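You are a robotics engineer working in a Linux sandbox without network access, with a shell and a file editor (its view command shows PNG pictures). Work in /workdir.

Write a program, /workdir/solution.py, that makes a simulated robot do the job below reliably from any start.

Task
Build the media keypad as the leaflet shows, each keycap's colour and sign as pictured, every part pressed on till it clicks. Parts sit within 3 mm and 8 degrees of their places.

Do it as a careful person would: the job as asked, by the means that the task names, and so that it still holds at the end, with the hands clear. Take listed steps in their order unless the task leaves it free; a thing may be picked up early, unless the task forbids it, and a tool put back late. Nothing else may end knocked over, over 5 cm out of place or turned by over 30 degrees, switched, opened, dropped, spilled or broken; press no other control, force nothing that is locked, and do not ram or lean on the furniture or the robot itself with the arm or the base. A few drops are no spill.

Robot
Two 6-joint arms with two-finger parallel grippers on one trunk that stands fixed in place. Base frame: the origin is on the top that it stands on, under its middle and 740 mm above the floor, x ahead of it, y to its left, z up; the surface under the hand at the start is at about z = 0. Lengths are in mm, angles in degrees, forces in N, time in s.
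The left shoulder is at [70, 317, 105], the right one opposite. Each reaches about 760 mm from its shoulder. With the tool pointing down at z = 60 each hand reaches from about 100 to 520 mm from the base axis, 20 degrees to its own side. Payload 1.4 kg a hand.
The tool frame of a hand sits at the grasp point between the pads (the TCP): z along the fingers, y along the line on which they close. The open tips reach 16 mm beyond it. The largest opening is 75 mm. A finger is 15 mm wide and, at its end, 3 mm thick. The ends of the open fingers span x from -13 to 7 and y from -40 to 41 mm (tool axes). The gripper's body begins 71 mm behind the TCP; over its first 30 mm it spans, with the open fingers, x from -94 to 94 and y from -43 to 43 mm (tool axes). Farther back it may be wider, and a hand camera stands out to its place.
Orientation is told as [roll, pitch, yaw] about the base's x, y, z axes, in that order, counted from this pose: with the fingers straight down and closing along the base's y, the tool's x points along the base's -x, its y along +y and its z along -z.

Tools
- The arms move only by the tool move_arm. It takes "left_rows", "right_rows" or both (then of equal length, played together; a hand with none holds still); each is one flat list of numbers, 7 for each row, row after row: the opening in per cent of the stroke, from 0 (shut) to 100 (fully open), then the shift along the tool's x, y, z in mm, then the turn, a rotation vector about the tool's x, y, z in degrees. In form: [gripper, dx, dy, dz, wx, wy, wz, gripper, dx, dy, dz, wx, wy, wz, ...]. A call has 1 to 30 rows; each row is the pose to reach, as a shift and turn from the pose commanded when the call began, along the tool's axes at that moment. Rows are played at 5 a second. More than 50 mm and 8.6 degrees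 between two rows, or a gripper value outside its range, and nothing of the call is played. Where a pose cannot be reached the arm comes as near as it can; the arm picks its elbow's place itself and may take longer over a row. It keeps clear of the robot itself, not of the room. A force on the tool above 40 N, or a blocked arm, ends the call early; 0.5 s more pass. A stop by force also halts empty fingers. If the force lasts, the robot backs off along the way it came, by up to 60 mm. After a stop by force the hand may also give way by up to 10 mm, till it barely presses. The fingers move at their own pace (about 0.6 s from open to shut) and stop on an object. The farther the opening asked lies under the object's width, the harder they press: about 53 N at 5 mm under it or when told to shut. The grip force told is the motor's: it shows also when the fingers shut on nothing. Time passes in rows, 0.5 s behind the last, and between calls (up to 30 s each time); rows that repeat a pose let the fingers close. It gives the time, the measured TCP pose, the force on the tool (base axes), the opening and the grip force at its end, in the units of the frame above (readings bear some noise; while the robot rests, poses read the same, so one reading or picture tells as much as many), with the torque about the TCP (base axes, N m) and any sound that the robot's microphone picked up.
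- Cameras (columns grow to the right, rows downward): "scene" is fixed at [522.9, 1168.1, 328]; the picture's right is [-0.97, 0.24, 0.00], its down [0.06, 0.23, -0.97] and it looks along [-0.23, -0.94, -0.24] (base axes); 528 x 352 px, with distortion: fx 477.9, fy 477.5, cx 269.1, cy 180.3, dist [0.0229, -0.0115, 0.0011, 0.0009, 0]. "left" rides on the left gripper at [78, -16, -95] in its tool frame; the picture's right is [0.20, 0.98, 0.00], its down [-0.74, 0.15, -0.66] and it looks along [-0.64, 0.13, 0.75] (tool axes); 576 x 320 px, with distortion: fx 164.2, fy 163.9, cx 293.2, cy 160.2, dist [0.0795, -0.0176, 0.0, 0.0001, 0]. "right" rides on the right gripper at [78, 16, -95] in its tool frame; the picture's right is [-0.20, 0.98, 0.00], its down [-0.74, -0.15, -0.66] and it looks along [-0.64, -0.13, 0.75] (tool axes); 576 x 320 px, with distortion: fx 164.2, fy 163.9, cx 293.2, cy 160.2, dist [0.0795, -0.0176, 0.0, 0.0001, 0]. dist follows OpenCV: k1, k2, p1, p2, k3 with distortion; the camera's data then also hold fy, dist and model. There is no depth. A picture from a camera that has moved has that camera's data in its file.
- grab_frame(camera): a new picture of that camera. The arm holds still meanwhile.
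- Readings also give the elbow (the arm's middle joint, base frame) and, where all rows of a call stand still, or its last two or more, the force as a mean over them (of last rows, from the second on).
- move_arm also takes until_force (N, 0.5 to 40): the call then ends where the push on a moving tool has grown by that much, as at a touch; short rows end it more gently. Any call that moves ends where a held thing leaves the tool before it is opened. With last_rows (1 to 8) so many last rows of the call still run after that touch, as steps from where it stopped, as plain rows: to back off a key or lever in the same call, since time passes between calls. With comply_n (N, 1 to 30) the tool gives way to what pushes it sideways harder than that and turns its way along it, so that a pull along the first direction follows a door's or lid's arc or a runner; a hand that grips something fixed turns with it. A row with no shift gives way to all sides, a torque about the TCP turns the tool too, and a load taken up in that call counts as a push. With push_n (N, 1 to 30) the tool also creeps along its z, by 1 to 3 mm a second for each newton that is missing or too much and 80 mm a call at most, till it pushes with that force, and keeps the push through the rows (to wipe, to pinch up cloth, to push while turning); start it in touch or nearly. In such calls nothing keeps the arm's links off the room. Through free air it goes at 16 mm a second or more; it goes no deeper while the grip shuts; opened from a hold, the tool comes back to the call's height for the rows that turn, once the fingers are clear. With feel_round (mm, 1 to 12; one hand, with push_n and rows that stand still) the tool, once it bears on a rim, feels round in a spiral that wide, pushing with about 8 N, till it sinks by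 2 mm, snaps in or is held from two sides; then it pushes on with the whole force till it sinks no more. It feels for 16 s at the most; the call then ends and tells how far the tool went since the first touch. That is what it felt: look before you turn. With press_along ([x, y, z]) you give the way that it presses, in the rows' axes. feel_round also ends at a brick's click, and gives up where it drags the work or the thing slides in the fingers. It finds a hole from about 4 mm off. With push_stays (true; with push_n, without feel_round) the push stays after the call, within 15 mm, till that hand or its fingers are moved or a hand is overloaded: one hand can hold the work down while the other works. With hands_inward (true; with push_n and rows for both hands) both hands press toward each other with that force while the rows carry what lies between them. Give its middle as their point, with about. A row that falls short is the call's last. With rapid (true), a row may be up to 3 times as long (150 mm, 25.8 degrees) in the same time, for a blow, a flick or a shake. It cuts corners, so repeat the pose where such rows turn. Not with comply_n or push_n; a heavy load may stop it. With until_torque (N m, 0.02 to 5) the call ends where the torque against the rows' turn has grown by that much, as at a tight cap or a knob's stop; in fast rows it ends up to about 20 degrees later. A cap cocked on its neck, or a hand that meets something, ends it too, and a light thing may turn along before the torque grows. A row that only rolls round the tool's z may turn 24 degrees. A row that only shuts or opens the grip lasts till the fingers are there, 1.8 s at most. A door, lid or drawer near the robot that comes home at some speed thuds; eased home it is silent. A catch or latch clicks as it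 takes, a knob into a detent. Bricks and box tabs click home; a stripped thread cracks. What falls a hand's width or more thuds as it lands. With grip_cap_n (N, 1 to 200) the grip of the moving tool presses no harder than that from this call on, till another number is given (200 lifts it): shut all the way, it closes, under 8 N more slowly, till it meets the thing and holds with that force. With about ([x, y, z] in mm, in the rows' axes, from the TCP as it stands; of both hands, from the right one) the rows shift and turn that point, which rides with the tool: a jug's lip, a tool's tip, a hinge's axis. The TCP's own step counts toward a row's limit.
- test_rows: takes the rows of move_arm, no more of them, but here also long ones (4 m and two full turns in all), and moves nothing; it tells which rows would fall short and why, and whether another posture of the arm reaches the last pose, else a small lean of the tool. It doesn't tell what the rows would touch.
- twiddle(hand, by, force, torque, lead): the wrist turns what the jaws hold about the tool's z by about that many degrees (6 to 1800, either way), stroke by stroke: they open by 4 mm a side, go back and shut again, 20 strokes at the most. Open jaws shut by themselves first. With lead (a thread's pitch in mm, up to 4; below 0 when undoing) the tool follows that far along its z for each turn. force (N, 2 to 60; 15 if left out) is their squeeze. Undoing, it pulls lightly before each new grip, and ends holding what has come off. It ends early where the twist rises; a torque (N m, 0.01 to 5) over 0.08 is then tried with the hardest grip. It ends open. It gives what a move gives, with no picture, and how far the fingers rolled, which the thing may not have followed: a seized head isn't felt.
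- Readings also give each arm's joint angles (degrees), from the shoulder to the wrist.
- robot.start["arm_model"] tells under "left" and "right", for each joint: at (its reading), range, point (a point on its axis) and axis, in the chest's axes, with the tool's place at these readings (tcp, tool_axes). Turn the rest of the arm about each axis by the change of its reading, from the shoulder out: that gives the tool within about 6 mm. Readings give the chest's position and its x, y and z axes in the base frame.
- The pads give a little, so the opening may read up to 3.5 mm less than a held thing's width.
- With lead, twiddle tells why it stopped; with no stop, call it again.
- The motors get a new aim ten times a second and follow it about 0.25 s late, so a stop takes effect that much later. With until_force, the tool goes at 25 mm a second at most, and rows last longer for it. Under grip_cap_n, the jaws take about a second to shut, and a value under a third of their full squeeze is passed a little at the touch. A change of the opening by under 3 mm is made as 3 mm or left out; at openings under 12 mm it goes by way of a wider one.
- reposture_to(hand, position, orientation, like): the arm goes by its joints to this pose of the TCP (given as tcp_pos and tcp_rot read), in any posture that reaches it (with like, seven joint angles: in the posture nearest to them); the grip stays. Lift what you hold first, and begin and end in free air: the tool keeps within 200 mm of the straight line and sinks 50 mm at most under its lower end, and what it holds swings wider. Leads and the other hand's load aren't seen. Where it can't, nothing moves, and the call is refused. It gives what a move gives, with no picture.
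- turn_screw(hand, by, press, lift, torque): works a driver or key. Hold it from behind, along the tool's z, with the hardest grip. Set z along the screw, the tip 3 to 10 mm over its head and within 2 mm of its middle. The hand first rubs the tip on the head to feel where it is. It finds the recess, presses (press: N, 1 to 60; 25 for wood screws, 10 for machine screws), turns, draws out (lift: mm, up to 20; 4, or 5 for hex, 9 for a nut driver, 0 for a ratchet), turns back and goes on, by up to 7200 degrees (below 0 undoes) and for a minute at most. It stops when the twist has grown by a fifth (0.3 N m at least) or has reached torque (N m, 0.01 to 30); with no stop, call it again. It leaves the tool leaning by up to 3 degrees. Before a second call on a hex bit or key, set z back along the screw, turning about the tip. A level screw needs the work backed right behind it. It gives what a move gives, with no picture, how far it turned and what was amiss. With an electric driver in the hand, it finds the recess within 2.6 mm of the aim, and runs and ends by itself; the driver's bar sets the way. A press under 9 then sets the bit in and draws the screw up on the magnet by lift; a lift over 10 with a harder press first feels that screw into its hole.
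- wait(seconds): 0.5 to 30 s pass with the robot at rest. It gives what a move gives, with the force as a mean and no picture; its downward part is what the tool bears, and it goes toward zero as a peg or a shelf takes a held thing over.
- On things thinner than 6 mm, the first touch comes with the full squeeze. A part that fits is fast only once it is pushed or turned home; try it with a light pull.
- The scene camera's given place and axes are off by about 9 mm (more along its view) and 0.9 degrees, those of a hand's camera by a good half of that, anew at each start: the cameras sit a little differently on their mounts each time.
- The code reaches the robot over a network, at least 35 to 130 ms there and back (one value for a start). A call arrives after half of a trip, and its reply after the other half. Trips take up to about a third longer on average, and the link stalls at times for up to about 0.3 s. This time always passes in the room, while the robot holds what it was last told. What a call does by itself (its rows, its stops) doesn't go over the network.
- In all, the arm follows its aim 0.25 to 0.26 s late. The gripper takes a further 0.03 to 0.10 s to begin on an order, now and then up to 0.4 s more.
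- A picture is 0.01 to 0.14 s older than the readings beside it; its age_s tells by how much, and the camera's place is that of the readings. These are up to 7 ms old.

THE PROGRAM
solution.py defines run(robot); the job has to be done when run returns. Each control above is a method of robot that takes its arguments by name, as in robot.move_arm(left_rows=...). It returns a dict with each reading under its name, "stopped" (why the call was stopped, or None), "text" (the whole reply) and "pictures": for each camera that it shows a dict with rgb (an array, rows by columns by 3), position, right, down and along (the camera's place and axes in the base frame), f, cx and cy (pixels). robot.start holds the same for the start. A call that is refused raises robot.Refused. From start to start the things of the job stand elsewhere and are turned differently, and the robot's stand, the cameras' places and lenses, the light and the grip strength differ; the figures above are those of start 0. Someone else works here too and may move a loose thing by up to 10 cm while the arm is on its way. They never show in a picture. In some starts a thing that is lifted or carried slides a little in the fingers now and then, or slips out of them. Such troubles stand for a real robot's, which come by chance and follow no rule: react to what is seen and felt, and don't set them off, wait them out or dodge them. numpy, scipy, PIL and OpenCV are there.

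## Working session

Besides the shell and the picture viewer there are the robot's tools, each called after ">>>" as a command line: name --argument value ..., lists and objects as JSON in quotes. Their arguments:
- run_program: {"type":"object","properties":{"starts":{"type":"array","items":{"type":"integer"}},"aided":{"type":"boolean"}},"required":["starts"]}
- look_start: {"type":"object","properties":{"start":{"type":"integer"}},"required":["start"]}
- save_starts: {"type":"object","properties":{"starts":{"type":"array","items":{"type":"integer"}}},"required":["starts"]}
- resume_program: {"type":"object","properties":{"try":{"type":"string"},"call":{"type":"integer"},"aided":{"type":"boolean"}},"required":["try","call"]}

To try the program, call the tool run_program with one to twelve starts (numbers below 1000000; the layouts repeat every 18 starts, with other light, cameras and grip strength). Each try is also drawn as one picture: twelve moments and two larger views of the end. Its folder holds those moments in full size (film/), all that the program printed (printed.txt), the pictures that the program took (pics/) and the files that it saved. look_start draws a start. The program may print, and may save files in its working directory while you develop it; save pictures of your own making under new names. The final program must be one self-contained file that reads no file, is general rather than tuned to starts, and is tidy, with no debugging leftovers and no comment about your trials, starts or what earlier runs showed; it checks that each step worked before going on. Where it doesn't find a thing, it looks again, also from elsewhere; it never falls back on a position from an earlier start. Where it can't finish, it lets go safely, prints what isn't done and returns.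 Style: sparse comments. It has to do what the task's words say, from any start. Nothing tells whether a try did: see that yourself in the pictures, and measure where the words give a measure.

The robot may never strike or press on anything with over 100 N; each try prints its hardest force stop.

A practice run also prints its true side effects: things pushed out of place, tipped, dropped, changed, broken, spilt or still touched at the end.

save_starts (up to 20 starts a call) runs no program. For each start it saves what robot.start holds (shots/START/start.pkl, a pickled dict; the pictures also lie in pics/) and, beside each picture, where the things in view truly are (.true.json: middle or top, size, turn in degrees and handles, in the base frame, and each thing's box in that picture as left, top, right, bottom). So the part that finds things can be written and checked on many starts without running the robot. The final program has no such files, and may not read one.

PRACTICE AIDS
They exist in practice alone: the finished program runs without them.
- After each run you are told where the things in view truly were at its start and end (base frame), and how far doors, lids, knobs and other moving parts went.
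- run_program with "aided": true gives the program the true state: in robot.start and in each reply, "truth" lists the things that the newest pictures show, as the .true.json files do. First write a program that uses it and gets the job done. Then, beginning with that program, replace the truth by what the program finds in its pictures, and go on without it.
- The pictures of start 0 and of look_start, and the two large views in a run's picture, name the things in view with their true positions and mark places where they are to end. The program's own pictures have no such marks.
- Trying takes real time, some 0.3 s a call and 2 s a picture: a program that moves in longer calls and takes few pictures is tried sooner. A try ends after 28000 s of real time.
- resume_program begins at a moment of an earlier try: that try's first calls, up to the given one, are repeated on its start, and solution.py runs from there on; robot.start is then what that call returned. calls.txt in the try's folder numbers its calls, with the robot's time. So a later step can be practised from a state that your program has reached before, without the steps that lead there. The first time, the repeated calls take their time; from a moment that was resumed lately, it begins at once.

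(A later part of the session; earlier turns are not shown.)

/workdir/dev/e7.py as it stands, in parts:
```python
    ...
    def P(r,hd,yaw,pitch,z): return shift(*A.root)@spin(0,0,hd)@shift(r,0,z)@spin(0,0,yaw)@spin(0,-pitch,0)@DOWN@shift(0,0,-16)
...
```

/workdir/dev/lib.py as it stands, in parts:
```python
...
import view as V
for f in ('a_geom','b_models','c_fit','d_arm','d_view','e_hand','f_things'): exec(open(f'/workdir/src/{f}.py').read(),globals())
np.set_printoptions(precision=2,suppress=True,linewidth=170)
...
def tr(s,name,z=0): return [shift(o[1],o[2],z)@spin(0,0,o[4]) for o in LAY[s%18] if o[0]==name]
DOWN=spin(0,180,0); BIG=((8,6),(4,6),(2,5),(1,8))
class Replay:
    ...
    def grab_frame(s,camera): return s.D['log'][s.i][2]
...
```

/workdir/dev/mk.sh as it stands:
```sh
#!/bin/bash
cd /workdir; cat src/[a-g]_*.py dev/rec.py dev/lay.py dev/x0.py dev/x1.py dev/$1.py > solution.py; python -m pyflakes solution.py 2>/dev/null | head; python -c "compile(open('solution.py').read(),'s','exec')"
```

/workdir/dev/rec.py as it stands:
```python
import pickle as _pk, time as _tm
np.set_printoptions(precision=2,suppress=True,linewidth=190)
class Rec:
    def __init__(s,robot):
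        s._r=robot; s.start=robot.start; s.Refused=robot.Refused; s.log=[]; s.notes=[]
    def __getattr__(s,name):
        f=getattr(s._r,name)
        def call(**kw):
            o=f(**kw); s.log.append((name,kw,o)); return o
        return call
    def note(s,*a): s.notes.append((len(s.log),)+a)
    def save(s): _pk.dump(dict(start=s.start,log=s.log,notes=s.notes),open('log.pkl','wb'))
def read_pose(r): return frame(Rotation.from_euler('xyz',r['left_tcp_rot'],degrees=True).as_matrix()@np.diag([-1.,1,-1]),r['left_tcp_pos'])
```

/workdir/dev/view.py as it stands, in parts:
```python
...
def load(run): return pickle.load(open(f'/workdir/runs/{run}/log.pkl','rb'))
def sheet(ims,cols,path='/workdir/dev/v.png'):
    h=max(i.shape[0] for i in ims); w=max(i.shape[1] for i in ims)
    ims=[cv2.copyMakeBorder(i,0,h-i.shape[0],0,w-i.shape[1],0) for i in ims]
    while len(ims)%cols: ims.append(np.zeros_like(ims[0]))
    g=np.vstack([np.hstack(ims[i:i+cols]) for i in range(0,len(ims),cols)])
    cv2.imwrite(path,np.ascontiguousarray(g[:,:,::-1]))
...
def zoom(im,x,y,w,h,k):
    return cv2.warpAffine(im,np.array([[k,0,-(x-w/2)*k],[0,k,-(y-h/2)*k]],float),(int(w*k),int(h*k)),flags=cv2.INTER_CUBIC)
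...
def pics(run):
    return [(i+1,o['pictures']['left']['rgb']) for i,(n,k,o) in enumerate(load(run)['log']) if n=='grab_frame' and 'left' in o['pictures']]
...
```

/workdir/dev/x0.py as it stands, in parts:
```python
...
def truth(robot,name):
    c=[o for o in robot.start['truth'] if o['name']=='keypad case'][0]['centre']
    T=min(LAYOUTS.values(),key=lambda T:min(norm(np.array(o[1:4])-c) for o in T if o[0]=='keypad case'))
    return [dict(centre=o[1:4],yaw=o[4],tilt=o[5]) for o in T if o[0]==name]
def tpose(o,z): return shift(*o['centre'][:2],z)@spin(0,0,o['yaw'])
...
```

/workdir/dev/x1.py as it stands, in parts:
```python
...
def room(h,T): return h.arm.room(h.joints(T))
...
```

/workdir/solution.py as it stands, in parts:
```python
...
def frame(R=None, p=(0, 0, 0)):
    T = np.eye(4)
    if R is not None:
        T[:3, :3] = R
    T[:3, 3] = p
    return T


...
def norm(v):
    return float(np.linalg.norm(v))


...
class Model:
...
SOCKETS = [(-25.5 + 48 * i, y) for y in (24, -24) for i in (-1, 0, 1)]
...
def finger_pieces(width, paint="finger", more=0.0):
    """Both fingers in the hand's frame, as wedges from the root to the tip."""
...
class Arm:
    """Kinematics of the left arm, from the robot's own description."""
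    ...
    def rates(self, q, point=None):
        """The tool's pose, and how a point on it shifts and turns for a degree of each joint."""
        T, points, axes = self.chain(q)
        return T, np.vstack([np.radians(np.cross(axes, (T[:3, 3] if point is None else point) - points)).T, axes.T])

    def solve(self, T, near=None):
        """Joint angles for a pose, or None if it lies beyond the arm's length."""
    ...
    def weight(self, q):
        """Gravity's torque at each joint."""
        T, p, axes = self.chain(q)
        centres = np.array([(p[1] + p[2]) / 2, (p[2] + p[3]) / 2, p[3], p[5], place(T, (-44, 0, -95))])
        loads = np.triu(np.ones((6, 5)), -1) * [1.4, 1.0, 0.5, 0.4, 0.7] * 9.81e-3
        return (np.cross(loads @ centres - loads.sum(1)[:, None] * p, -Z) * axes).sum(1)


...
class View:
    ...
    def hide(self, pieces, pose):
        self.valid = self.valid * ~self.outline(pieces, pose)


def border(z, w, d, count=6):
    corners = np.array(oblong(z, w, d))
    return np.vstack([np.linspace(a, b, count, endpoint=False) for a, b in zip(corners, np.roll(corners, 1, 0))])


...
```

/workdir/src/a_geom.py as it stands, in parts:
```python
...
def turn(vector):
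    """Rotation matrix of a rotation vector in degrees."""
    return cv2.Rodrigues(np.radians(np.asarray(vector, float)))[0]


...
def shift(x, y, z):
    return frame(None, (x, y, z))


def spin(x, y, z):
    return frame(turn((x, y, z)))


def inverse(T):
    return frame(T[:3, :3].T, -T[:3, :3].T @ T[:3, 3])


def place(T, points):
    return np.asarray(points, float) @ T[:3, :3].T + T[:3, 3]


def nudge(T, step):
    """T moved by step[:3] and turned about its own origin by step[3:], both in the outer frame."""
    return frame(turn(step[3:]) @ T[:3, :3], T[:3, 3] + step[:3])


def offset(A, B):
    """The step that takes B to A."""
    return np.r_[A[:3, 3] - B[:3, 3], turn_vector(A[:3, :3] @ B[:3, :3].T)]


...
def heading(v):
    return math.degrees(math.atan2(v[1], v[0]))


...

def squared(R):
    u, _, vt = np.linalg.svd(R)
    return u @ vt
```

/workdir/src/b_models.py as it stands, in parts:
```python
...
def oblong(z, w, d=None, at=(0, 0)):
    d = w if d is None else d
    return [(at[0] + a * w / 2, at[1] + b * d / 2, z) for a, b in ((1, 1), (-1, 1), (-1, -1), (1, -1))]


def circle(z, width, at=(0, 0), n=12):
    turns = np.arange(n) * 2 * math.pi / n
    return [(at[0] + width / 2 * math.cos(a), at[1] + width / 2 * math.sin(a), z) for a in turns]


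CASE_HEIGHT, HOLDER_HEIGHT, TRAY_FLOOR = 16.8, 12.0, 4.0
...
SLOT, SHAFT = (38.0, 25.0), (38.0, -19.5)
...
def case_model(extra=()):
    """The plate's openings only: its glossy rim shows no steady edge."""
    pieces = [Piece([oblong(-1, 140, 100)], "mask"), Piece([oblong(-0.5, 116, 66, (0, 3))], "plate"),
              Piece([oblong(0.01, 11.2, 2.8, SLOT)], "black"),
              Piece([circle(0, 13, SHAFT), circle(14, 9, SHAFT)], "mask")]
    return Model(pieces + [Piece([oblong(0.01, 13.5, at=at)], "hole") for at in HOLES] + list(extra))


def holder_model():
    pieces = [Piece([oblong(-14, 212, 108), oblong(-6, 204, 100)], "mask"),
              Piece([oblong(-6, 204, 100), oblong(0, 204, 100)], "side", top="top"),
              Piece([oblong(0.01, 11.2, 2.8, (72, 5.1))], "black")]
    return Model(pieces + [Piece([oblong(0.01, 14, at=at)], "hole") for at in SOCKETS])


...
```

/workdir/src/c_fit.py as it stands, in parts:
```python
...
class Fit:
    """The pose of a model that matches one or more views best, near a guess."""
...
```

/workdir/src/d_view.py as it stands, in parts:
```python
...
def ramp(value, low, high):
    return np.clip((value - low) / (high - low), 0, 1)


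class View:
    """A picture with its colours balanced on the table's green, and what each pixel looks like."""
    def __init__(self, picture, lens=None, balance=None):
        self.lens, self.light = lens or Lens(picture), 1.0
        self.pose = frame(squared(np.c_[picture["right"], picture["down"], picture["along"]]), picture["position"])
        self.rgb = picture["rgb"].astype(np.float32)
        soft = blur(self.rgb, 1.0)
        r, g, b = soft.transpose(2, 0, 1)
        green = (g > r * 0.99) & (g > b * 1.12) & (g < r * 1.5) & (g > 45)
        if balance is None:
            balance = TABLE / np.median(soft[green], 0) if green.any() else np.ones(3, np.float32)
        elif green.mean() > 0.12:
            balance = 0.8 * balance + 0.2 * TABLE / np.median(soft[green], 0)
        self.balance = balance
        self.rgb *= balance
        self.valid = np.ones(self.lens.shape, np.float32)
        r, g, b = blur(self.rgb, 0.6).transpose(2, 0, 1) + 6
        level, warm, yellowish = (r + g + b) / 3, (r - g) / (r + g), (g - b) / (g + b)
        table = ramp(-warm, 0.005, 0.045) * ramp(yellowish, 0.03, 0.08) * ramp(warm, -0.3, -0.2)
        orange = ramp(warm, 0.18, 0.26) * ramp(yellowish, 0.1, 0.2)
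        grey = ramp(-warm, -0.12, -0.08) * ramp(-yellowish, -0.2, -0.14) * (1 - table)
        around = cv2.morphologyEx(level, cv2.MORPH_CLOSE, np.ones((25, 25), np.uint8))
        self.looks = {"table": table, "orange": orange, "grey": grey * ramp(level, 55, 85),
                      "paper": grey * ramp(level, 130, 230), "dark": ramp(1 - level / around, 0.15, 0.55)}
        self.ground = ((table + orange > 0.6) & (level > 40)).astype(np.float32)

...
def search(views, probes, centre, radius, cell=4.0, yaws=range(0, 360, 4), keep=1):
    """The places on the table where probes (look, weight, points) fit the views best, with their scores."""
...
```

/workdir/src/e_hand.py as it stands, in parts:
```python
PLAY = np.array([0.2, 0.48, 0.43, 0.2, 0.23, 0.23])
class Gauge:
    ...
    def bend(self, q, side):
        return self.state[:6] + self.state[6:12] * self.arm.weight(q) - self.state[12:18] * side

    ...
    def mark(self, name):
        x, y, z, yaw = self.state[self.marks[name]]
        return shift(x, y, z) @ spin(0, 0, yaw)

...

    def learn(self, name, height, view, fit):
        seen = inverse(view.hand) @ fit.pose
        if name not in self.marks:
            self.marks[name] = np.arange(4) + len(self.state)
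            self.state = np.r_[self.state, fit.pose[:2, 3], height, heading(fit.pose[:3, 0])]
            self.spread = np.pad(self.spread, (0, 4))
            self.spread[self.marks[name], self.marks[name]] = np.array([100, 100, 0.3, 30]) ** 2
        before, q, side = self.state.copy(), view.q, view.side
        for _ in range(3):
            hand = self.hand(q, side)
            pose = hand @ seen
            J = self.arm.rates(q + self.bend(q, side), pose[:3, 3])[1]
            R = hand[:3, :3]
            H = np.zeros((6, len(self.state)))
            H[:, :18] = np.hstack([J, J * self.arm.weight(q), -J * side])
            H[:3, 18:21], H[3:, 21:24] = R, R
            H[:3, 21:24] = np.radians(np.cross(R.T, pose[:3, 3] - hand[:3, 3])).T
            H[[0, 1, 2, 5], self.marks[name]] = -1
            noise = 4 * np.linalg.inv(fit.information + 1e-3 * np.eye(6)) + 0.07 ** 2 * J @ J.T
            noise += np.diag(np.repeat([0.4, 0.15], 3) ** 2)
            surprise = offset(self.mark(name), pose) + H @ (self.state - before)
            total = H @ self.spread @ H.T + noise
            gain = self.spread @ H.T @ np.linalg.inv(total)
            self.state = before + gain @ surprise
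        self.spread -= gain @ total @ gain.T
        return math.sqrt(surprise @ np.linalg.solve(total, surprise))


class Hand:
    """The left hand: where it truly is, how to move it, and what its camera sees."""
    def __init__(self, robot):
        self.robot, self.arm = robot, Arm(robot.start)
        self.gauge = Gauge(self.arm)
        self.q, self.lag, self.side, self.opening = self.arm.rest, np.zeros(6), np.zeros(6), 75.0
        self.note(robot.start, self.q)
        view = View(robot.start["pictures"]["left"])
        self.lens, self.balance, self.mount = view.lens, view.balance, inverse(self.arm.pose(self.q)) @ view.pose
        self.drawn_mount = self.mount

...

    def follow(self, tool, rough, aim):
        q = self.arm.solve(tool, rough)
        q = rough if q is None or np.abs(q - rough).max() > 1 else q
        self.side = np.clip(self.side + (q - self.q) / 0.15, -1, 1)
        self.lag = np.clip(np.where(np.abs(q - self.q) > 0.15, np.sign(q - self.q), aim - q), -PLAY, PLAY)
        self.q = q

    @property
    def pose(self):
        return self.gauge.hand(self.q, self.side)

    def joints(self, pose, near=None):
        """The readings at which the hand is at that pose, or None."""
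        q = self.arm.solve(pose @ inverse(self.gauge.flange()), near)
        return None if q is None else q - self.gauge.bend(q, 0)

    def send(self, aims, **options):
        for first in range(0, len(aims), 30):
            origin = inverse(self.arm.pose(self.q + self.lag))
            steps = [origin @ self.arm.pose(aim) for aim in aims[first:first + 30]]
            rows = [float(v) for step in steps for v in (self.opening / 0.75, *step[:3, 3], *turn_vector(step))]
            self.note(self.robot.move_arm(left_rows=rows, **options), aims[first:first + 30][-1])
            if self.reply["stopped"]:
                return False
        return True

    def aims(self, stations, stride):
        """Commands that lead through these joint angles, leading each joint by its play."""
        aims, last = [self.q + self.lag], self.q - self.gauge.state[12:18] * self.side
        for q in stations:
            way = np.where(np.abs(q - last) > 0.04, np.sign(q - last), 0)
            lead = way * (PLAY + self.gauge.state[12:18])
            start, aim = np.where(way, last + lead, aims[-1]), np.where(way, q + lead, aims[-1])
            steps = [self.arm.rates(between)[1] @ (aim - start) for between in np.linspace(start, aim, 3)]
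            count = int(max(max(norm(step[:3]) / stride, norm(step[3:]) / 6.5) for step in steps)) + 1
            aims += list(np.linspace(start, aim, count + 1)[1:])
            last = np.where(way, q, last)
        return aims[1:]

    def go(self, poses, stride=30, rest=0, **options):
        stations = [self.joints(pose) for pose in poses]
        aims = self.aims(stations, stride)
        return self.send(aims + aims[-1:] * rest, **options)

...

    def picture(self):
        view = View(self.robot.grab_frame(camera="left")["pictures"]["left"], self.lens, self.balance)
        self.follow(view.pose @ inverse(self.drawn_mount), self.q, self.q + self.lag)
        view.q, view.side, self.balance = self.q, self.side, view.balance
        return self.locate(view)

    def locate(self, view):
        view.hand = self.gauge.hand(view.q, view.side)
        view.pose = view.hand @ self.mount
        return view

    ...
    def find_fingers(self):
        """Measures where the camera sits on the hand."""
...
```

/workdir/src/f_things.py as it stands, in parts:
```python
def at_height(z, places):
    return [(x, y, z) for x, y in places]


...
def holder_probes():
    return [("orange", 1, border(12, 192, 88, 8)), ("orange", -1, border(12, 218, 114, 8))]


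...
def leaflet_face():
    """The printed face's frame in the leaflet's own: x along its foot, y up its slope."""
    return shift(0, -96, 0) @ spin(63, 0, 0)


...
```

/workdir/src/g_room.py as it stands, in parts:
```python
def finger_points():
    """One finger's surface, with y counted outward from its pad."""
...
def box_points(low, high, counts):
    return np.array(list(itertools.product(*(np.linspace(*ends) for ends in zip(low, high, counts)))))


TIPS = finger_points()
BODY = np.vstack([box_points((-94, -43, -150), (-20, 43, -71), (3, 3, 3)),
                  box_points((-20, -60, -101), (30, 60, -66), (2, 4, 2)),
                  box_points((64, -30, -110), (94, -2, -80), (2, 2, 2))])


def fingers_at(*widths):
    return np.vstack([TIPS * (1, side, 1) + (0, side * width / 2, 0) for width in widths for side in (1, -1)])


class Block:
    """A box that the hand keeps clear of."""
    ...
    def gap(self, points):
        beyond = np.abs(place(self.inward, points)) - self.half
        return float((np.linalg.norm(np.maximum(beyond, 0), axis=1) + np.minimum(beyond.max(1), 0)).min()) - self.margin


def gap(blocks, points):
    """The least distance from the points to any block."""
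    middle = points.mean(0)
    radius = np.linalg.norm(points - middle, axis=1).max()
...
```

```bash
cd /workdir
python - <<'E'
exec(open('dev/lib.py').read())
ims=[]
for run in ('010_start2','010_start12'):
    D=V.load(run); P=dict(V.pics(run)); t=[n for n in D['notes'] if 'tray' in str(n[1])]
    print(t[:6])
    ims+=[V.zoom(np.ascontiguousarray(P[n[0]][::-1,::-1]),288,200,380,240,2) for n in t if n[0] in P][:2]
V.sheet(ims,2)
E
```

```text
[(81, 'tray', array([  15.93,  -18.24,  123.54,   78.44,   77.78, -101.42]), array([ 1., -1.,  1.,  1., -1., -1.]), 75.0), (83, 'tray', array([ 37.73, -26.71, 130.42,  64.93,  91.96, -31.89]), array([ 1., -1.,  1., -1.,  1.,  1.]), 75.0), (85, 'tray', array([ 26.61,  -5.28, 116.58,  68.74,  80.44, -49.3 ]), array([-1.,  1., -1.,  1., -1., -1.]), 75.0), (87, 'tray', array([ 37.98, -25.56, 133.98,  62.01,  72.33, -27.  ]), array([ 1., -1.,  1., -1., -1.,  1.]), 75.0), (89, 'tray', array([ 34.44, -17.77, 125.64,  77.59,  80.77, -61.84]), array([-1.,  1., -1.,  1.,  1., -1.]), 75.0), (91, 'tray', array([ 43.11,  -6.97, 122.53,  69.13,  99.57, -27.78]), array([ 1.,  1., -1., -1.,  1.,  1.]), 75.0)]
[(81, 'tray', array([ 29.02, -19.65, 126.63,  77.7 ,  81.56, -61.19]), array([ 1., -1.,  1.,  1., -1., -1.]), 75.1), (83, 'tray', array([ 38.81,  -8.3 , 124.52,  68.76,  99.1 , -27.33]), array([ 1.,  1., -1., -1.,  1.,  1.]), 75.1), (85, 'tray', array([ 31.45, -29.45, 129.29,  77.9 ,  87.79,  -9.74]), array([-1., -1.,  1.,  1., -1.,  1.]), 75.1), (87, 'tray', array([ 31.3 , -29.87, 129.34,  77.98,  87.66,  -9.4 ]), array([-1., -1.,  1.,  1., -1.,  1.]), 75.1), (89, 'tray', array([ 19.24,   6.85, 106.88,  76.01,  80.45, -83.25]), array([-1.,  1., -1., -1., -1., -1.]), 75.1), (91, 'tray', array([ 30.63, -18.87, 131.35,  72.41,  83.84,  10.24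]), array([ 1., -1.,  1., -1.,  1.,  1.]), 75.1)]
```

View /workdir/dev/v.png

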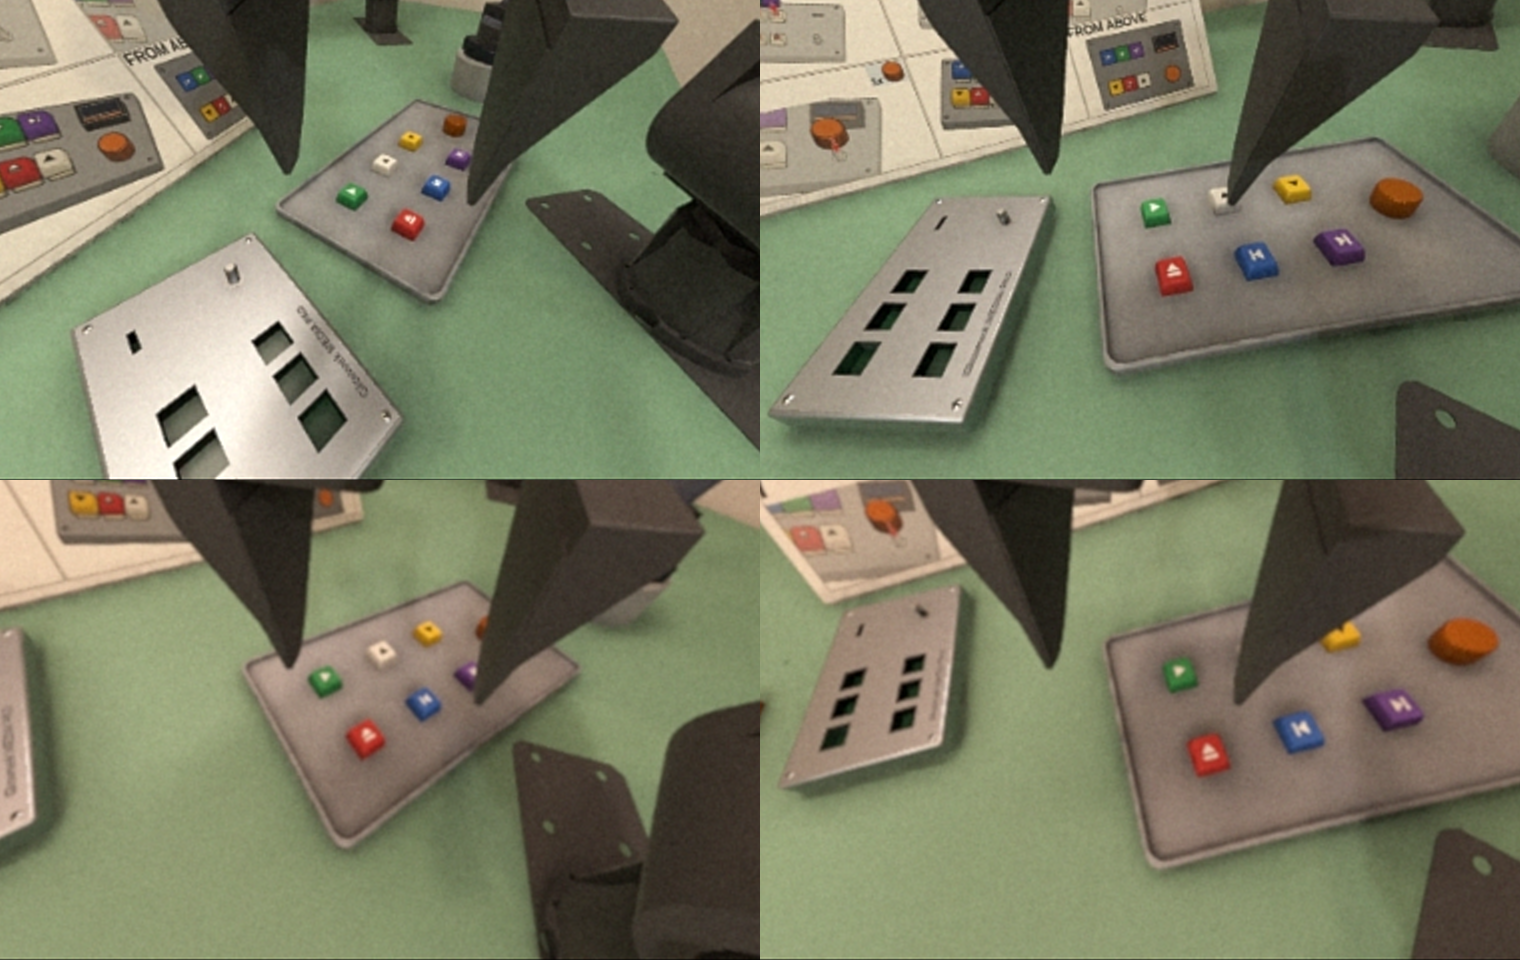

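```bash
cd /workdir
python - <<'E'
s=open('src/g_room.py').read()
a=s.index('TIPS = finger_points()'); b=s.index('def fingers_at')
s=s[:a]+'''TIPS = finger_points()
BODY = np.vstack([box_points((-94, -43, -150), (-20, 43, -71), (3, 3, 3)),
                  box_points((-20, -60, -101), (30, 60, -66), (2, 4, 2)),
                  box_points((64, -30, -110), (94, -2, -80), (2, 2, 2)),
                  circle(-170, 120, n=8), circle(-240, 120, n=8)])
OUTLINE = np.vstack([BODY, box_points((-4, -20, 16), (8, 20, 16), (2, 2, 1)), oblong(-50, 72, 90, (-28, 0))])
HEADROOM = 44.0


'''+s[b:]
s+='''

class Stuck(Exception):
    """A step could not be done."""


class Room:
    """What stands on the table, and the ways past it."""

    def __init__(self, hand):
        self.hand, self.arm, self.low = hand, hand.arm, {}
        self.tall = {"pole": Block(np.eye(4), (-1, -1, 0), (1, 1, 600), 52),
                     "base": Block(shift(*self.arm.root), (-1, -1, 0), (1, 1, 165), 66)}
        self.dice = np.random.default_rng(0)

    def allows(self, q, pose, slack=0.0):
        return (self.arm.room(q) > 4 - slack / 3 and 14 - slack < q[2] < 147 + slack / 2
                and gap(self.tall.values(), place(pose, OUTLINE)) > -slack)

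    def reaches(self, *poses):
        return all(self.allows(self.hand.joints(pose), pose) for pose in poses)

    def clearance(self, points, without=None):
        blocks = [block for name, group in self.low.items() if name != without for block in group]
        return min(points[:, 2].min(), gap(blocks, points))

    def above(self, pose, load=()):
        """The pose lifted until the fingertips and their load pass over everything low."""
        lowest = place(pose, np.vstack([OUTLINE, *load]))[:, 2].min()
        return shift(0, 0, max(HEADROOM - lowest, 0)) @ pose

    def free(self, start, goal, points, floor):
        for q in np.linspace(start, goal, int(np.abs(goal - start).max() / 3) + 3)[1:-1]:
            pose = self.hand.gauge.hand(q, 0)
            if not self.allows(q, pose, 6) or place(pose, points)[:, 2].min() < floor:
                return False
        return True

    def route(self, start, goal, load):
        points = np.vstack([OUTLINE, *load])
        floor = min([HEADROOM] + [place(self.hand.gauge.hand(q, 0), points)[:, 2].min() for q in (start, goal)]) - 4
        if self.free(start, goal, points, floor):
            return [goal]
        for spread in np.linspace(2, 25, 400):
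            via = start + (goal - start) * self.dice.uniform(0.2, 0.8) + self.dice.normal(0, spread, 6)
            if self.free(via, goal, points, floor) and self.free(start, via, points, floor):
                return [via, goal]
        raise Stuck("no clear way for the arm")

    def lift(self, load=()):
        """Straight up out of the low things, as far as the arm reaches."""
        hand = self.hand
        for share in (1, 0.7, 0.4):
            pose = nudge(hand.pose, share * offset(self.above(hand.pose, load), hand.pose))
            if pose[2, 3] < hand.pose[2, 3] + 4:
                return True
            if self.allows(hand.joints(pose), pose, 8):
                return hand.go([pose], stride=14)
        return True

    def travel(self, pose, load=()):
        hand = self.hand
        if not self.lift(load):
            return False
        aims = hand.aims(self.route(hand.q, hand.joints(pose), load), 34)
        return hand.send(aims + aims[-1:])

    def lookout(self, point, distance, yaw=0, pitch=0):
        """A pose near the one asked from which the hand's camera sees a point well, or None."""
        facing = shift(*point) @ spin(0, 0, heading(point - self.arm.root))
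        options = itertools.product(range(-20, 41, 10), (1, 0.6, 0), (0, 40, 80), (0, 25, -25))
        for lean, share, back, aside in sorted(options, key=lambda o: abs(o[0] - pitch) + abs(yaw) * (1 - o[1]) / 2
                                               + o[2] / 3 + abs(o[3])):
            pose = (facing @ shift(-back, 0, 0) @ spin(0, -lean, 0) @ spin(0, 0, yaw * share + aside)
                    @ shift(40, 0, distance) @ DOWN)
            pose = self.above(pose)
            if self.reaches(pose):
                return pose
        return None
'''
open('src/g_room.py','w').write(s)

s=open('src/a_geom.py').read()
s=s.replace('''def inverse(T):''','''DOWN = spin(0, 180, 0)


def inverse(T):''')
s=s.replace('''def squared(R):''','''def level(T, z):
    """The pose laid flat at a height."""
    return shift(*T[:2, 3], z) @ spin(0, 0, heading(T[:3, 0]))


def squared(R):''')
open('src/a_geom.py','w').write(s)
s=open('src/d_view.py').read()
s=s.replace("level, warm, yellowish = (r + g + b) / 3","bright, warm, yellowish = (r + g + b) / 3").replace("cv2.morphologyEx(level,","cv2.morphologyEx(bright,").replace("ramp(level,","ramp(bright,").replace("1 - level / around","1 - bright / around").replace("(level > 40)","(bright > 40)")
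open('src/d_view.py','w').write(s)

s=open('src/e_hand.py').read()
s=s.replace('''        self.lag = np.clip(np.where(np.abs(q - self.q) > 0.15, np.sign(q - self.q), aim - q), -PLAY, PLAY)
        self.q = q
''','''        self.lag = np.clip(np.where(np.abs(q - self.q) > 0.15, np.sign(q - self.q), aim - q), -PLAY, PLAY)
        if held_back:
            self.lag = aim - q
        self.q = q
''').replace("def follow(self, tool, rough, aim):","def follow(self, tool, rough, aim, held_back=False):")
open('src/e_hand.py','w').write(s)
E
cat > src/h_survey.py <<'E'
class Survey:
    """Finds the large things, and gauges the arm on the case and the holder."""

    PROBES = {"case": case_probes, "holder": holder_probes, "tray": tray_probes, "leaflet": leaflet_probes}
    ENOUGH = {"case": 0.5, "holder": 0.45, "tray": 0.62, "leaflet": 0.3}

    def __init__(self, robot):
        self.hand = Hand(robot)
        self.room, self.gauge = Room(self.hand), self.hand.gauge
        self.scene = View(robot.start["pictures"]["scene"])
        self.views, self.places = [], {}

    def look(self):
        self.views.append(self.hand.look())
        return self.views[-1]

    def look_at(self, point, distance, yaw=0, pitch=0):
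        pose = self.room.lookout(np.asarray(point, float), distance, yaw, pitch)
        if pose is not None:
            self.room.travel(pose)
        return self.look()

    def sweep(self):
        """Views of all the table within reach."""
        for reach, headings in ((230, (30, -10, -50)), (420, (-20, 10, 40)), (560, (35, 10))):
            for towards in headings:
                yield self.look_at(self.room.arm.root + turn(Z * towards) @ X * reach, 110, 0, 10)

    def seek(self, name, views, near=None, radius=130):
        """A large thing's place on the table, or None."""
        centre, radius = (self.room.arm.root, 700) if near is None else (near[:3, 3], radius)
        views, probes = [view if view is self.scene else self.hand.locate(view) for view in views], self.PROBES[name]()
        rough = search(views, probes, centre, radius, 5.0, range(0, 360, 4))[0][1]
        score, pose = search(views, probes, rough[:3, 3], 12, 1.5, heading(rough[:3, 0]) + np.arange(-5, 5.1))[0]
        return pose if score > self.ENOUGH[name] else None

    def set(self, name, pose, margin=10):
        self.places[name] = pose = level(pose, 0)
        if name == "leaflet":
            self.room.tall[name] = Block(pose @ leaflet_face(), (-210, 0, -120), (210, 297, 0), margin)
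            self.room.low[name] = [Block(pose, (-210, -96, 0), (210, 96, 3))]
        elif name == "tray":
            self.room.low[name] = [Block(pose, (-115, -65, 0), (115, 65, TRAY_FLOOR))]
            self.room.low["rim"] = [Block(pose, (x - w, y - d, 0), (x + w, y + d, 9)) for x, y, w, d in (
                (113, 0, 3, 65), (-113, 0, 3, 65), (0, 63, 115, 3), (0, -63, 115, 3))]
        elif name == "holder":
            self.room.low[name] = [Block(pose, (-102, -50, 0), (102, 50, HOLDER_HEIGHT))]
        else:
            self.room.low[name] = [Block(pose, (-64, -44, 0), (64, 44, CASE_HEIGHT)),
                                   Block(pose @ shift(*SHAFT, 0), (-3, -3, 0), (3, 3, 28.5))]

    def find(self, name, distance=85):
        """Sees a large thing from the hand: where it was last seen, else anywhere."""
        if name in self.places:
            view = self.look_at(self.places[name][:3, 3], distance, 0, 10)
            pose = self.seek(name, [view], self.places[name])
        else:
            pose = self.seek(name, self.views) if self.views else None
        views = self.sweep()
        while pose is None:
            view = next(views, None)
            if view is None:
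                raise Stuck(f"the {name} is not to be seen")
            pose = self.seek(name, [view])
        self.set(name, pose)

    def measure(self, name, model, height, view):
        """Fits the case or the holder in one view and lets the gauge learn from it."""
        last = self.places[name]
        yaws = heading(last[:3, 0]) + np.arange(-8, 9, 2)
        score, rough = search([view], self.PROBES[name](), last[:3, 3], 40, 2.0, yaws)[0]
        if score > self.ENOUGH[name]:
            self.gauge.learn(name, height, view, Fit(model, [view], level(rough, height), (8, 3), ((2, 10), (1, 10))))
            for known in self.gauge.marks:
                self.set(known, self.gauge.mark(known))

    def begin(self):
        for name in self.PROBES:
            pose = self.seek(name, [self.scene])
            if pose is not None:
                self.set(name, pose, 50)
        self.hand.find_fingers()
        for name, model, height, shots in (
                ("case", case_model(), CASE_HEIGHT, ((60, 70, 0), (60, -70, 10), (45, 0, -10))),
                ("holder", holder_model(), HOLDER_HEIGHT, ((60, -50, 25), (60, 50, 25)))):
            self.find(name)
            self.measure(name, model, height, self.views[-1])
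            self.see_leaflet(25)
            for shot in shots:
                self.measure(name, model, height, self.look_at(self.places[name][:3, 3] + Z * height, *shot))
        self.find("tray")
        self.see_leaflet(10)

    def see_leaflet(self, margin):
        pose = self.seek("leaflet", self.views, self.places.get("leaflet"))
        if pose is not None:
            self.set("leaflet", pose, margin)
E
sed -i 's/\[a-g\]_/[a-h]_/' dev/mk.sh; sed -i "s/'f_things'):/'f_things','g_room','h_survey'):/" dev/lib.py
python - <<'E'
exec(open('/workdir/dev/lib.py').read())
class R: pass
for s in list(range(21))+[36,37,1001]:
    r=R(); r.start=pickle.load(open(f'shots/{s}/start.pkl','rb')); S=Survey(r); t=time.time(); out=[]
    for n,tn in (('case','keypad case'),('holder','switch holder'),('tray','keycap tray'),('leaflet','keypad leaflet')):
        p=S.seek(n,[S.scene]); T=tr(s,tn)
        out.append(n+' '+('none' if p is None else str(np.round(offset(p,T[0])[[0,1,5]])) if T else '@'+str(np.round(p[:2,3]))+str(round(heading(p[:3,0])))))
    t1=time.time()-t
    # fingers in the start picture
    r.grab_frame=lambda camera: r.start
    f=S.hand.find_fingers()
    print(s,out,'%.1fs'%t1,'fing',offset(S.hand.mount,S.hand.drawn_mount)[:3],'%.0f'%f.misfit)
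E
```

```text
0 ['case [ -4. -19.  -2.]', 'holder [ -5.  -7. 180.]', 'tray [  -1.  -23. -179.]', 'leaflet @[528.  27.]-130'] 1.7s fing [-0.5  -2.55 -5.1 ] 9
1 ['case [-10.  -8.  -1.]', 'holder [-11.  -7. 180.]', 'tray [-11. -10.  -0.]', 'leaflet @[521.  87.]-121'] 1.5s fing [-2.89 -1.27  6.84] 7
2 ['case [ -3. -21.  -1.]', 'holder [  3.  -2. 177.]', 'tray none', 'leaflet [  3. -25.  -2.]'] 1.6s fing [ 9.37  2.61 -1.08] 10
3 ['case [-7. 20.  1.]', 'holder [ -8.  29. 180.]', 'tray none', 'leaflet @[486. 138.]-135'] 1.5s fing [ 9.16  2.02 -1.58] 8
4 ['case [-16.  35.   2.]', 'holder @[512. 552.]-134', 'tray [-17.  32.   0.]', 'leaflet @[537. 173.]-136'] 1.5s fing [ 3.94 -2.58 -2.78] 7
5 ['case [ 3.  0. -4.]', 'holder [   5.   12. -180.]', 'tray none', 'leaflet [10. -3.  0.]'] 1.5s fing [ 4.37  0.24 -2.7 ] 8
6 ['case [-3. 11.  0.]', 'holder @[490. 478.]-135', 'tray [ -3.  11. 179.]', 'leaflet [-5. 11. -0.]'] 1.6s fing [1.3  3.58 4.11] 10
7 ['case [4. 6. 0.]', 'holder [  3.   7. 180.]', 'tray [  0.   0. 180.]', 'leaflet @[476.  98.]-148'] 1.6s fing [-3.83 -0.78  4.86] 8
8 ['case [-11.  25.   0.]', 'holder @[485. 495.]44', 'tray [-10.  18. 180.]', 'leaflet [-9. 24. -0.]'] 1.5s fing [-0.58 -1.51  4.8 ] 8
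9 ['case [-2. -1. -1.]', 'holder @[536. 557.]58', 'tray [ -2.  -1. 179.]', 'leaflet @[526. 119.]-129'] 1.6s fing [ 6.46 -1.4   7.  ] 13
10 ['case [-10. -12.   1.]', 'holder @[492. 468.]45', 'tray none', 'leaflet [ -8. -26.  -1.]'] 1.6s fing [2.58 3.76 4.73] 8
11 ['case [-13.   2.  -1.]', 'holder [-17.  -2. 179.]', 'tray [-12.   0.  -1.]', 'leaflet @[510.  43.]-137'] 1.5s fing [1.75 2.28 0.17] 7
12 ['case [-8. -8. -2.]', 'holder [  -6.    4. -179.]', 'tray none', 'leaflet [  0. -10.   0.]'] 1.5s fing [ 3.32  5.61 -3.09] 8
13 ['case [-17. -34.   1.]', 'holder [-17. -25.   2.]', 'tray [-29. -54.   1.]', 'leaflet @[510.  94.]-129'] 1.5s fing [6.38 1.03 4.12] 9
14 ['case [-8. 14. -1.]', 'holder @[523. 516.]-136', 'tray none', 'leaflet @[498. 102.]-120'] 1.5s fing [-1.77  3.68  5.97] 14
15 ['case [12. 10. -0.]', 'holder @[506. 472.]43', 'tray [  14.    8. -180.]', 'leaflet [16.  6. -2.]'] 1.4s fing [-4.86 -2.84  8.24] 6
16 ['case [11. 20.  2.]', 'holder [ 3. 23.  2.]', 'tray [16. 14.  2.]', 'leaflet @[495.  16.]-131'] 1.4s fing [ 3.51 -1.72  2.78] 10
17 ['case [ -5. -26.  -1.]', 'holder @[527. 495.]43', 'tray none', 'leaflet @[552.  97.]-129'] 1.4s fing [-0.28 -1.96  2.55] 15
18 ['case [-9.  6.  1.]', 'holder [ -8.   6. 180.]', 'tray [ -8.   4. 179.]', 'leaflet @[519.  62.]-131'] 1.4s fing [6.79 2.22 0.57] 11
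19 ['case [-8.  9. -1.]', 'holder [ -7.  14. 180.]', 'tray [  -9.    3. -179.]', 'leaflet @[525. 105.]-121'] 1.4s fing [ 1.5  -2.87  3.8 ] 7
20 ['case [10.  5.  1.]', 'holder [   7.   12. -179.]', 'tray [100.  70. 175.]', 'leaflet [19. 11.  1.]'] 1.4s fing [-0.42 -1.19 -0.99] 9
36 ['case [  0. -10.  -0.]', 'holder [-0. -6.  1.]', 'tray [ -2. -16. 180.]', 'leaflet @[533.  45.]-130'] 1.4s fing [ 0.69  3.99 -1.2 ] 8
37 ['case [ 26. -19.  -1.]', 'holder [ 27. -14. 180.]', 'tray none', 'leaflet @[558.  65.]-122'] 1.4s fing [ 1.76 -0.69 -1.14] 8
1001 ['case [-21.  -1.  -1.]', 'holder [-15.  -1.  -1.]', 'tray [-23.  -3.  -3.]', 'leaflet @[500.  27.]-138'] 1.4s fing [-2.03  5.1   9.98] 7
```

```bash
cd /workdir && python - <<'E'
s=open('src/e_hand.py').read()
a=s.index("        self.note(robot.start, self.q)"); b=s.index("    @property")
s=s[:a]+'''        self.blocked, self.snapped = False, False
        self.note(robot.start, self.q)
        view = View(robot.start["pictures"]["left"])
        self.lens, self.balance, self.mount = view.lens, None, None
        self.drawn_mount = inverse(self.arm.pose(self.q)) @ view.pose

    def note(self, reply, aim, plain=True):
        R = Rotation.from_euler("xyz", reply["left_tcp_rot"], degrees=True).as_matrix() @ np.diag([-1.0, 1, -1])
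        self.reply, self.width = reply, reply["left_width"]
        self.force = np.array(reply.get("left_mean force") or reply["left_force"])
        self.blocked = plain and not reply.get("stopped") and self.force[2] > 2.5
        self.snapped |= any(sound in str(reply.get("heard")) for sound in ("snap", "click"))
        self.follow(frame(R, reply["left_tcp_pos"]), np.array(reply["left_joint angles"])[Arm.JOINTS], aim)

    def follow(self, tool, rough, aim):
        q = self.arm.solve(tool, rough)
        q = rough if q is None or np.abs(q - rough).max() > 1 else q
        self.side = np.clip(self.side + (q - self.q) / 0.15, -1, 1)
        trail = np.where(np.abs(q - self.q) > 0.15, np.sign(q - self.q), aim - q)
        self.q, self.lag = q, aim - q if self.blocked else np.clip(trail, -PLAY, PLAY)

'''+s[b:]
s=s.replace("self.note(self.robot.move_arm(left_rows=rows, **options), aims[first:first + 30][-1])","reply = self.robot.move_arm(left_rows=rows, **options)\n            self.note(reply, aims[first:first + 30][-1], \"push_n\" not in options)")
s=s.replace("start, aim = np.where(way, last + lead, aims[-1]), np.where(way, q + lead, aims[-1])","still = np.clip(aims[-1], last - 1.5 * PLAY, last + 1.5 * PLAY)\n            start, aim = np.where(way, last + lead, still), np.where(way, q + lead, still)")
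a=s.index("    def picture(self):")
s=s[:a]+'''    def look(self):
        view = View(self.robot.grab_frame(camera="left")["pictures"]["left"], self.lens, self.balance)
        self.follow(view.pose @ inverse(self.drawn_mount), self.q, self.q + self.lag)
        view.q, view.side, self.balance = self.q, self.side, view.balance
        if self.mount is None:
            self.find_fingers(view)
        self.locate(view).hide(finger_pieces(self.width, more=1.0), view.hand)
        return view

    def locate(self, view):
        view.hand = self.gauge.hand(view.q, view.side)
        view.pose = view.hand @ self.mount
        return view

    def find_fingers(self, view):
        """Measures where the camera sits on the hand."""
        view.pose = self.drawn_mount
        fit = Fit(Model(finger_pieces(self.width)), [view], np.eye(4), (5, 0.1), ((8, 8), (4, 8), (2, 6), (1, 8)))
        self.mount = inverse(fit.pose) @ self.drawn_mount
'''
s=s.replace('''    def learn(self, name, height, view, fit):''','''    def rates(self, q, side, point):
        """How each unknown shifts and turns the hand at a point, and how each joint does."""
        hand, J = self.hand(q, side), self.arm.rates(q + self.bend(q, side), point)[1]
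        R, H = hand[:3, :3], np.zeros((6, len(self.state)))
        H[:, :18] = np.hstack([J, J * self.arm.weight(q), -J * side])
        H[:3, 18:21], H[3:, 21:24] = R, R
        H[:3, 21:24] = np.radians(np.cross(R.T, point - hand[:3, 3])).T
        return H, J

    def touch(self, q, side, point, height):
        """Learns that a point of the hand is at a known height."""
        h = self.rates(q, side, point)[0][2]
        gain = self.spread @ h / (h @ self.spread @ h + 0.5 ** 2)
        self.state = self.state + gain * (height - point[2])
        self.spread -= np.outer(gain, h @ self.spread)

    def learn(self, name, height, view, fit):''')
a=s.index("            hand = self.hand(q, side)\n            pose = hand @ seen"); b=s.index("            H[[0, 1, 2, 5]")
s=s[:a]+'''            pose = self.hand(q, side) @ seen
            H, J = self.rates(q, side, pose[:3, 3])
'''+s[b:]
open('src/e_hand.py','w').write(s)
s=open('src/h_survey.py').read()
s=s.replace("        self.hand.find_fingers()\n","")
open('src/h_survey.py','w').write(s)
s=open('src/f_things.py').read()
s=s.replace('''    return [("orange", 1, border(12, 192, 88, 8)), ("orange", -1, border(12, 218, 114, 8))]''','''    sockets = np.array(at_height(HOLDER_HEIGHT, SOCKETS))
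    return [("orange", 1, border(12, 192, 88, 8)), ("orange", -1, border(12, 218, 114, 8)),
            ("dark", 0.15, sockets), ("dark", -0.15, sockets * (-1, 1, 1))]''')
open('src/f_things.py','w').write(s)
s=open('dev/x0.py').read()
open('dev/x0.py','w').write(s)
E
cat > dev/e8.py <<'E'
def work(robot):
    S=Survey(robot); h=S.hand; L=h.gauge.learn
    def learn(name,z,v,f):
        old=h.gauge.mark(name) if name in h.gauge.marks else f.pose
        print(len(robot.log),name,offset(f.pose,old),'mis %.1f'%f.misfit,'surprise %.1f'%L(name,z,v,f),'pos',h.pose[:3,3])
    h.gauge.learn=learn
    t=_tm.time(); S.begin(); print('time',_tm.time()-t)
    M=h.gauge.mark('case')@inverse(tpose(truth(robot,'keypad case')[0],CASE_HEIGHT))
    for n,tn in (('holder','switch holder'),('tray','keycap tray'),('leaflet','keypad leaflet')):
        T=truth(robot,tn)
        if T and n in S.places: print(n,offset(S.places[n],M@tpose(T[0],0))[[0,1,5]])
    print('mount',offset(h.mount,h.drawn_mount)[:3])
    robot.note('survey')
    S.look_at(S.places['tray'][:3,3],45,-60,0)
    far=max(truth(robot,'key switch'),key=lambda o:norm(np.array(o['centre'])-h.arm.root)); S.look_at(place(M,far['centre']),55,0,30)
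    S.look_at(place(M,truth(robot,'display module')[0]['centre']),55,0,10)
E
cat > dev/mk.sh <<'E'
#!/bin/bash
cd /workdir; cat src/[a-y]_*.py dev/rec.py dev/lay.py dev/x0.py dev/$1.py > solution.py; python -m pyflakes solution.py 2>/dev/null | head; python -c "compile(open('solution.py').read(),'s','exec')"
E
dev/mk.sh e8
```

```text
(no output)
```

>>> run_program --starts '[2,9]' --aided true

```text
start 2: the program ran to its end; ended at 47 s after 21 calls; force stops 0; side effects: none; picture: runs/016_start2/film.png
truly, at the start (base frame, mm): keypad case middle [306.0, 279.0, 14.0], turned -62.0 degrees; key switch middle [593.0, 529.0, 10.0], turned 90.0 degrees; key switch middle [552.0, 367.0, 8.0], turned -100.0 degrees; key switch middle [646.0, 482.0, 8.0], turned 175.0 degrees; key switch middle [522.0, 588.0, 8.0], turned -16.0 degrees; key switch middle [466.0, 549.0, 8.0], turned -47.0 degrees; key switch middle [377.0, 445.0, 8.0], turned 166.0 degrees; blue keycap middle [160.0, 180.0, 9.0], turned -139.0 degrees; green keycap middle [228.0, 176.0, 9.0], turned -139.0 degrees; red keycap middle [196.0, 212.0, 9.0], turned -139.0 degrees; white keycap middle [191.0, 144.0, 9.0], turned -139.0 degrees; display module middle [425.0, 495.0, 6.0], turned 136.0 degrees; switch holder middle [495.0, 467.0, 6.0], turned -135.0 degrees; keypad leaflet middle [458.0, 100.0, 133.0], turned -126.0 degrees; keycap tray middle [158.0, 147.0, 5.0], turned -139.0 degrees
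truly, at the end (base frame, mm): keypad case middle [306.0, 279.0, 14.0], turned -62.0 degrees; key switch middle [593.0, 529.0, 10.0], turned 90.0 degrees; key switch middle [552.0, 367.0, 8.0], turned -100.0 degrees; key switch middle [646.0, 482.0, 8.0], turned 175.0 degrees; key switch middle [522.0, 588.0, 8.0], turned -16.0 degrees; key switch middle [466.0, 549.0, 8.0], turned -47.0 degrees; key switch middle [377.0, 445.0, 8.0], turned 166.0 degrees; blue keycap middle [160.0, 180.0, 9.0], turned -139.0 degrees; green keycap middle [228.0, 176.0, 9.0], turned -139.0 degrees; purple keycap middle [124.0, 149.0, 9.0], turned -139.0 degrees; yellow keycap middle [155.0, 113.0, 9.0], turned -139.0 degrees; red keycap middle [196.0, 212.0, 9.0], turned -139.0 degrees; white keycap middle [191.0, 144.0, 9.0], turned -139.0 degrees; display module middle [425.0, 495.0, 6.0], turned 136.0 degrees; copper knob middle [102.0, 98.0, 12.0], turned -139.0 degrees; switch holder middle [495.0, 467.0, 6.0], turned -135.0 degrees
2 case [0. 0. 0. 0. 0. 0.] mis 9.5 surprise 0.7 pos [329.84 248.75  88.49]
4 case [-1.3   1.22 -2.82  1.06 -0.07 -0.13] mis 7.3 surprise 2.9 pos [329.3  313.75  80.14]
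6 case [-0.19 -1.06  0.07 -0.99  0.1  -0.22] mis 15.1 surprise 2.6 pos [307.75 236.37  78.4 ]
8 case [-2.33  0.29  1.48  0.12  0.67 -0.02] mis 12.0 surprise 2.9 pos [354.41 272.81  56.39]
11 holder [0. 0. 0. 0. 0. 0.] mis 8.0 surprise 6.2 pos [503.75 469.11  88.92]
13 holder [-0.82  0.61  1.82  0.62  0.12  0.21] mis 8.1 surprise 3.2 pos [515.51 436.19  73.36]
15 holder [ 0.64  0.71 -0.02  0.23 -0.53  0.12] mis 7.9 surprise 2.3 pos [487.44 493.96  75.47]
time 31.261622190475464
holder [ 4.74 -2.93 -0.04]
tray [5.16 0.99 2.02]
leaflet [ 4.9   0.37 -0.98]
mount [ 9.49  2.49 -0.57]

start 9: the program ran to its end; ended at 45 s after 22 calls; force stops 0; side effects: none; picture: runs/016_start9/film.png
truly, at the start (base frame, mm): keypad case middle [353.0, 360.0, 14.0], turned 129.0 degrees; key switch middle [586.0, 518.0, 8.0], turned -116.0 degrees; key switch middle [604.0, 433.0, 8.0], turned -32.0 degrees; key switch middle [625.0, 500.0, 8.0], turned -107.0 degrees; key switch middle [469.0, 406.0, 8.0], turned -109.0 degrees; key switch middle [496.0, 382.0, 8.0], turned 135.0 degrees; key switch middle [421.0, 451.0, 8.0], turned 86.0 degrees; blue keycap middle [206.0, 215.0, 9.0], turned -129.0 degrees; green keycap middle [274.0, 222.0, 9.0], turned -129.0 degrees; purple keycap middle [176.0, 178.0, 9.0], turned -129.0 degrees; yellow keycap middle [213.0, 148.0, 9.0], turned -129.0 degrees; red keycap middle [237.0, 252.0, 9.0], turned -129.0 degrees; white keycap middle [244.0, 185.0, 9.0], turned -129.0 degrees; display module middle [500.0, 497.0, 14.0], turned -121.0 degrees; copper knob middle [163.0, 124.0, 12.0], turned -129.0 degrees; keycap tray middle [210.0, 181.0, 5.0], turned -129.0 degrees
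truly, at the end (base frame, mm): keypad case middle [353.0, 360.0, 14.0], turned 129.0 degrees; key switch middle [586.0, 518.0, 8.0], turned -116.0 degrees; key switch middle [604.0, 433.0, 8.0], turned -32.0 degrees; key switch middle [625.0, 500.0, 8.0], turned -107.0 degrees; key switch middle [469.0, 406.0, 8.0], turned -109.0 degrees; key switch middle [421.0, 451.0, 8.0], turned 86.0 degrees; red keycap middle [237.0, 252.0, 9.0], turned -129.0 degrees; display module middle [500.0, 497.0, 14.0], turned -121.0 degrees; copper knob middle [163.0, 124.0, 12.0], turned -129.0 degrees; switch holder middle [537.0, 559.0, 6.0], turned -121.0 degrees; yellow polishing cloth middle [801.0, 415.0, 18.0], its own corners [[839.0, 348.0, 1.0], [909.0, 397.0, 7.0], [726.0, 459.0, 1.0], [706.0, 333.0, 1.0]], 29% lying open; keypad leaflet middle [528.0, 124.0, 133.0], turned -128.0 degrees
2 case [0. 0. 0. 0. 0. 0.] mis 11.0 surprise 1.0 pos [371.63 354.8   89.17]
4 case [ 0.48 -0.17  0.64  0.11  0.58  0.21] mis 15.3 surprise 1.7 pos [360.61 399.12  76.91]
6 case [ 1.01 -0.93  0.88  0.46 -0.08  0.01] mis 9.8 surprise 1.3 pos [357.54 321.61  77.05]
8 case [-2.76 -0.43  0.46 -0.64  0.47 -0.01] mis 14.1 surprise 2.9 pos [398.46 365.39  61.62]
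10 holder [0. 0. 0. 0. 0. 0.] mis 11.3 surprise 2.1 pos [529.25 553.54  90.99]
12 holder [1.57 0.1  1.06 0.35 0.65 0.2 ] mis 10.3 surprise 3.7 pos [555.49 529.42  79.14]
14 holder [ 0.1   1.74  0.9   0.34 -0.6  -0.17] mis 9.7 surprise 3.0 pos [513.58 577.15  65.99]
time 34.42263221740723
tray [-5.04 -2.27 -0.58]
mount [ 6.56 -1.31  6.94]
```

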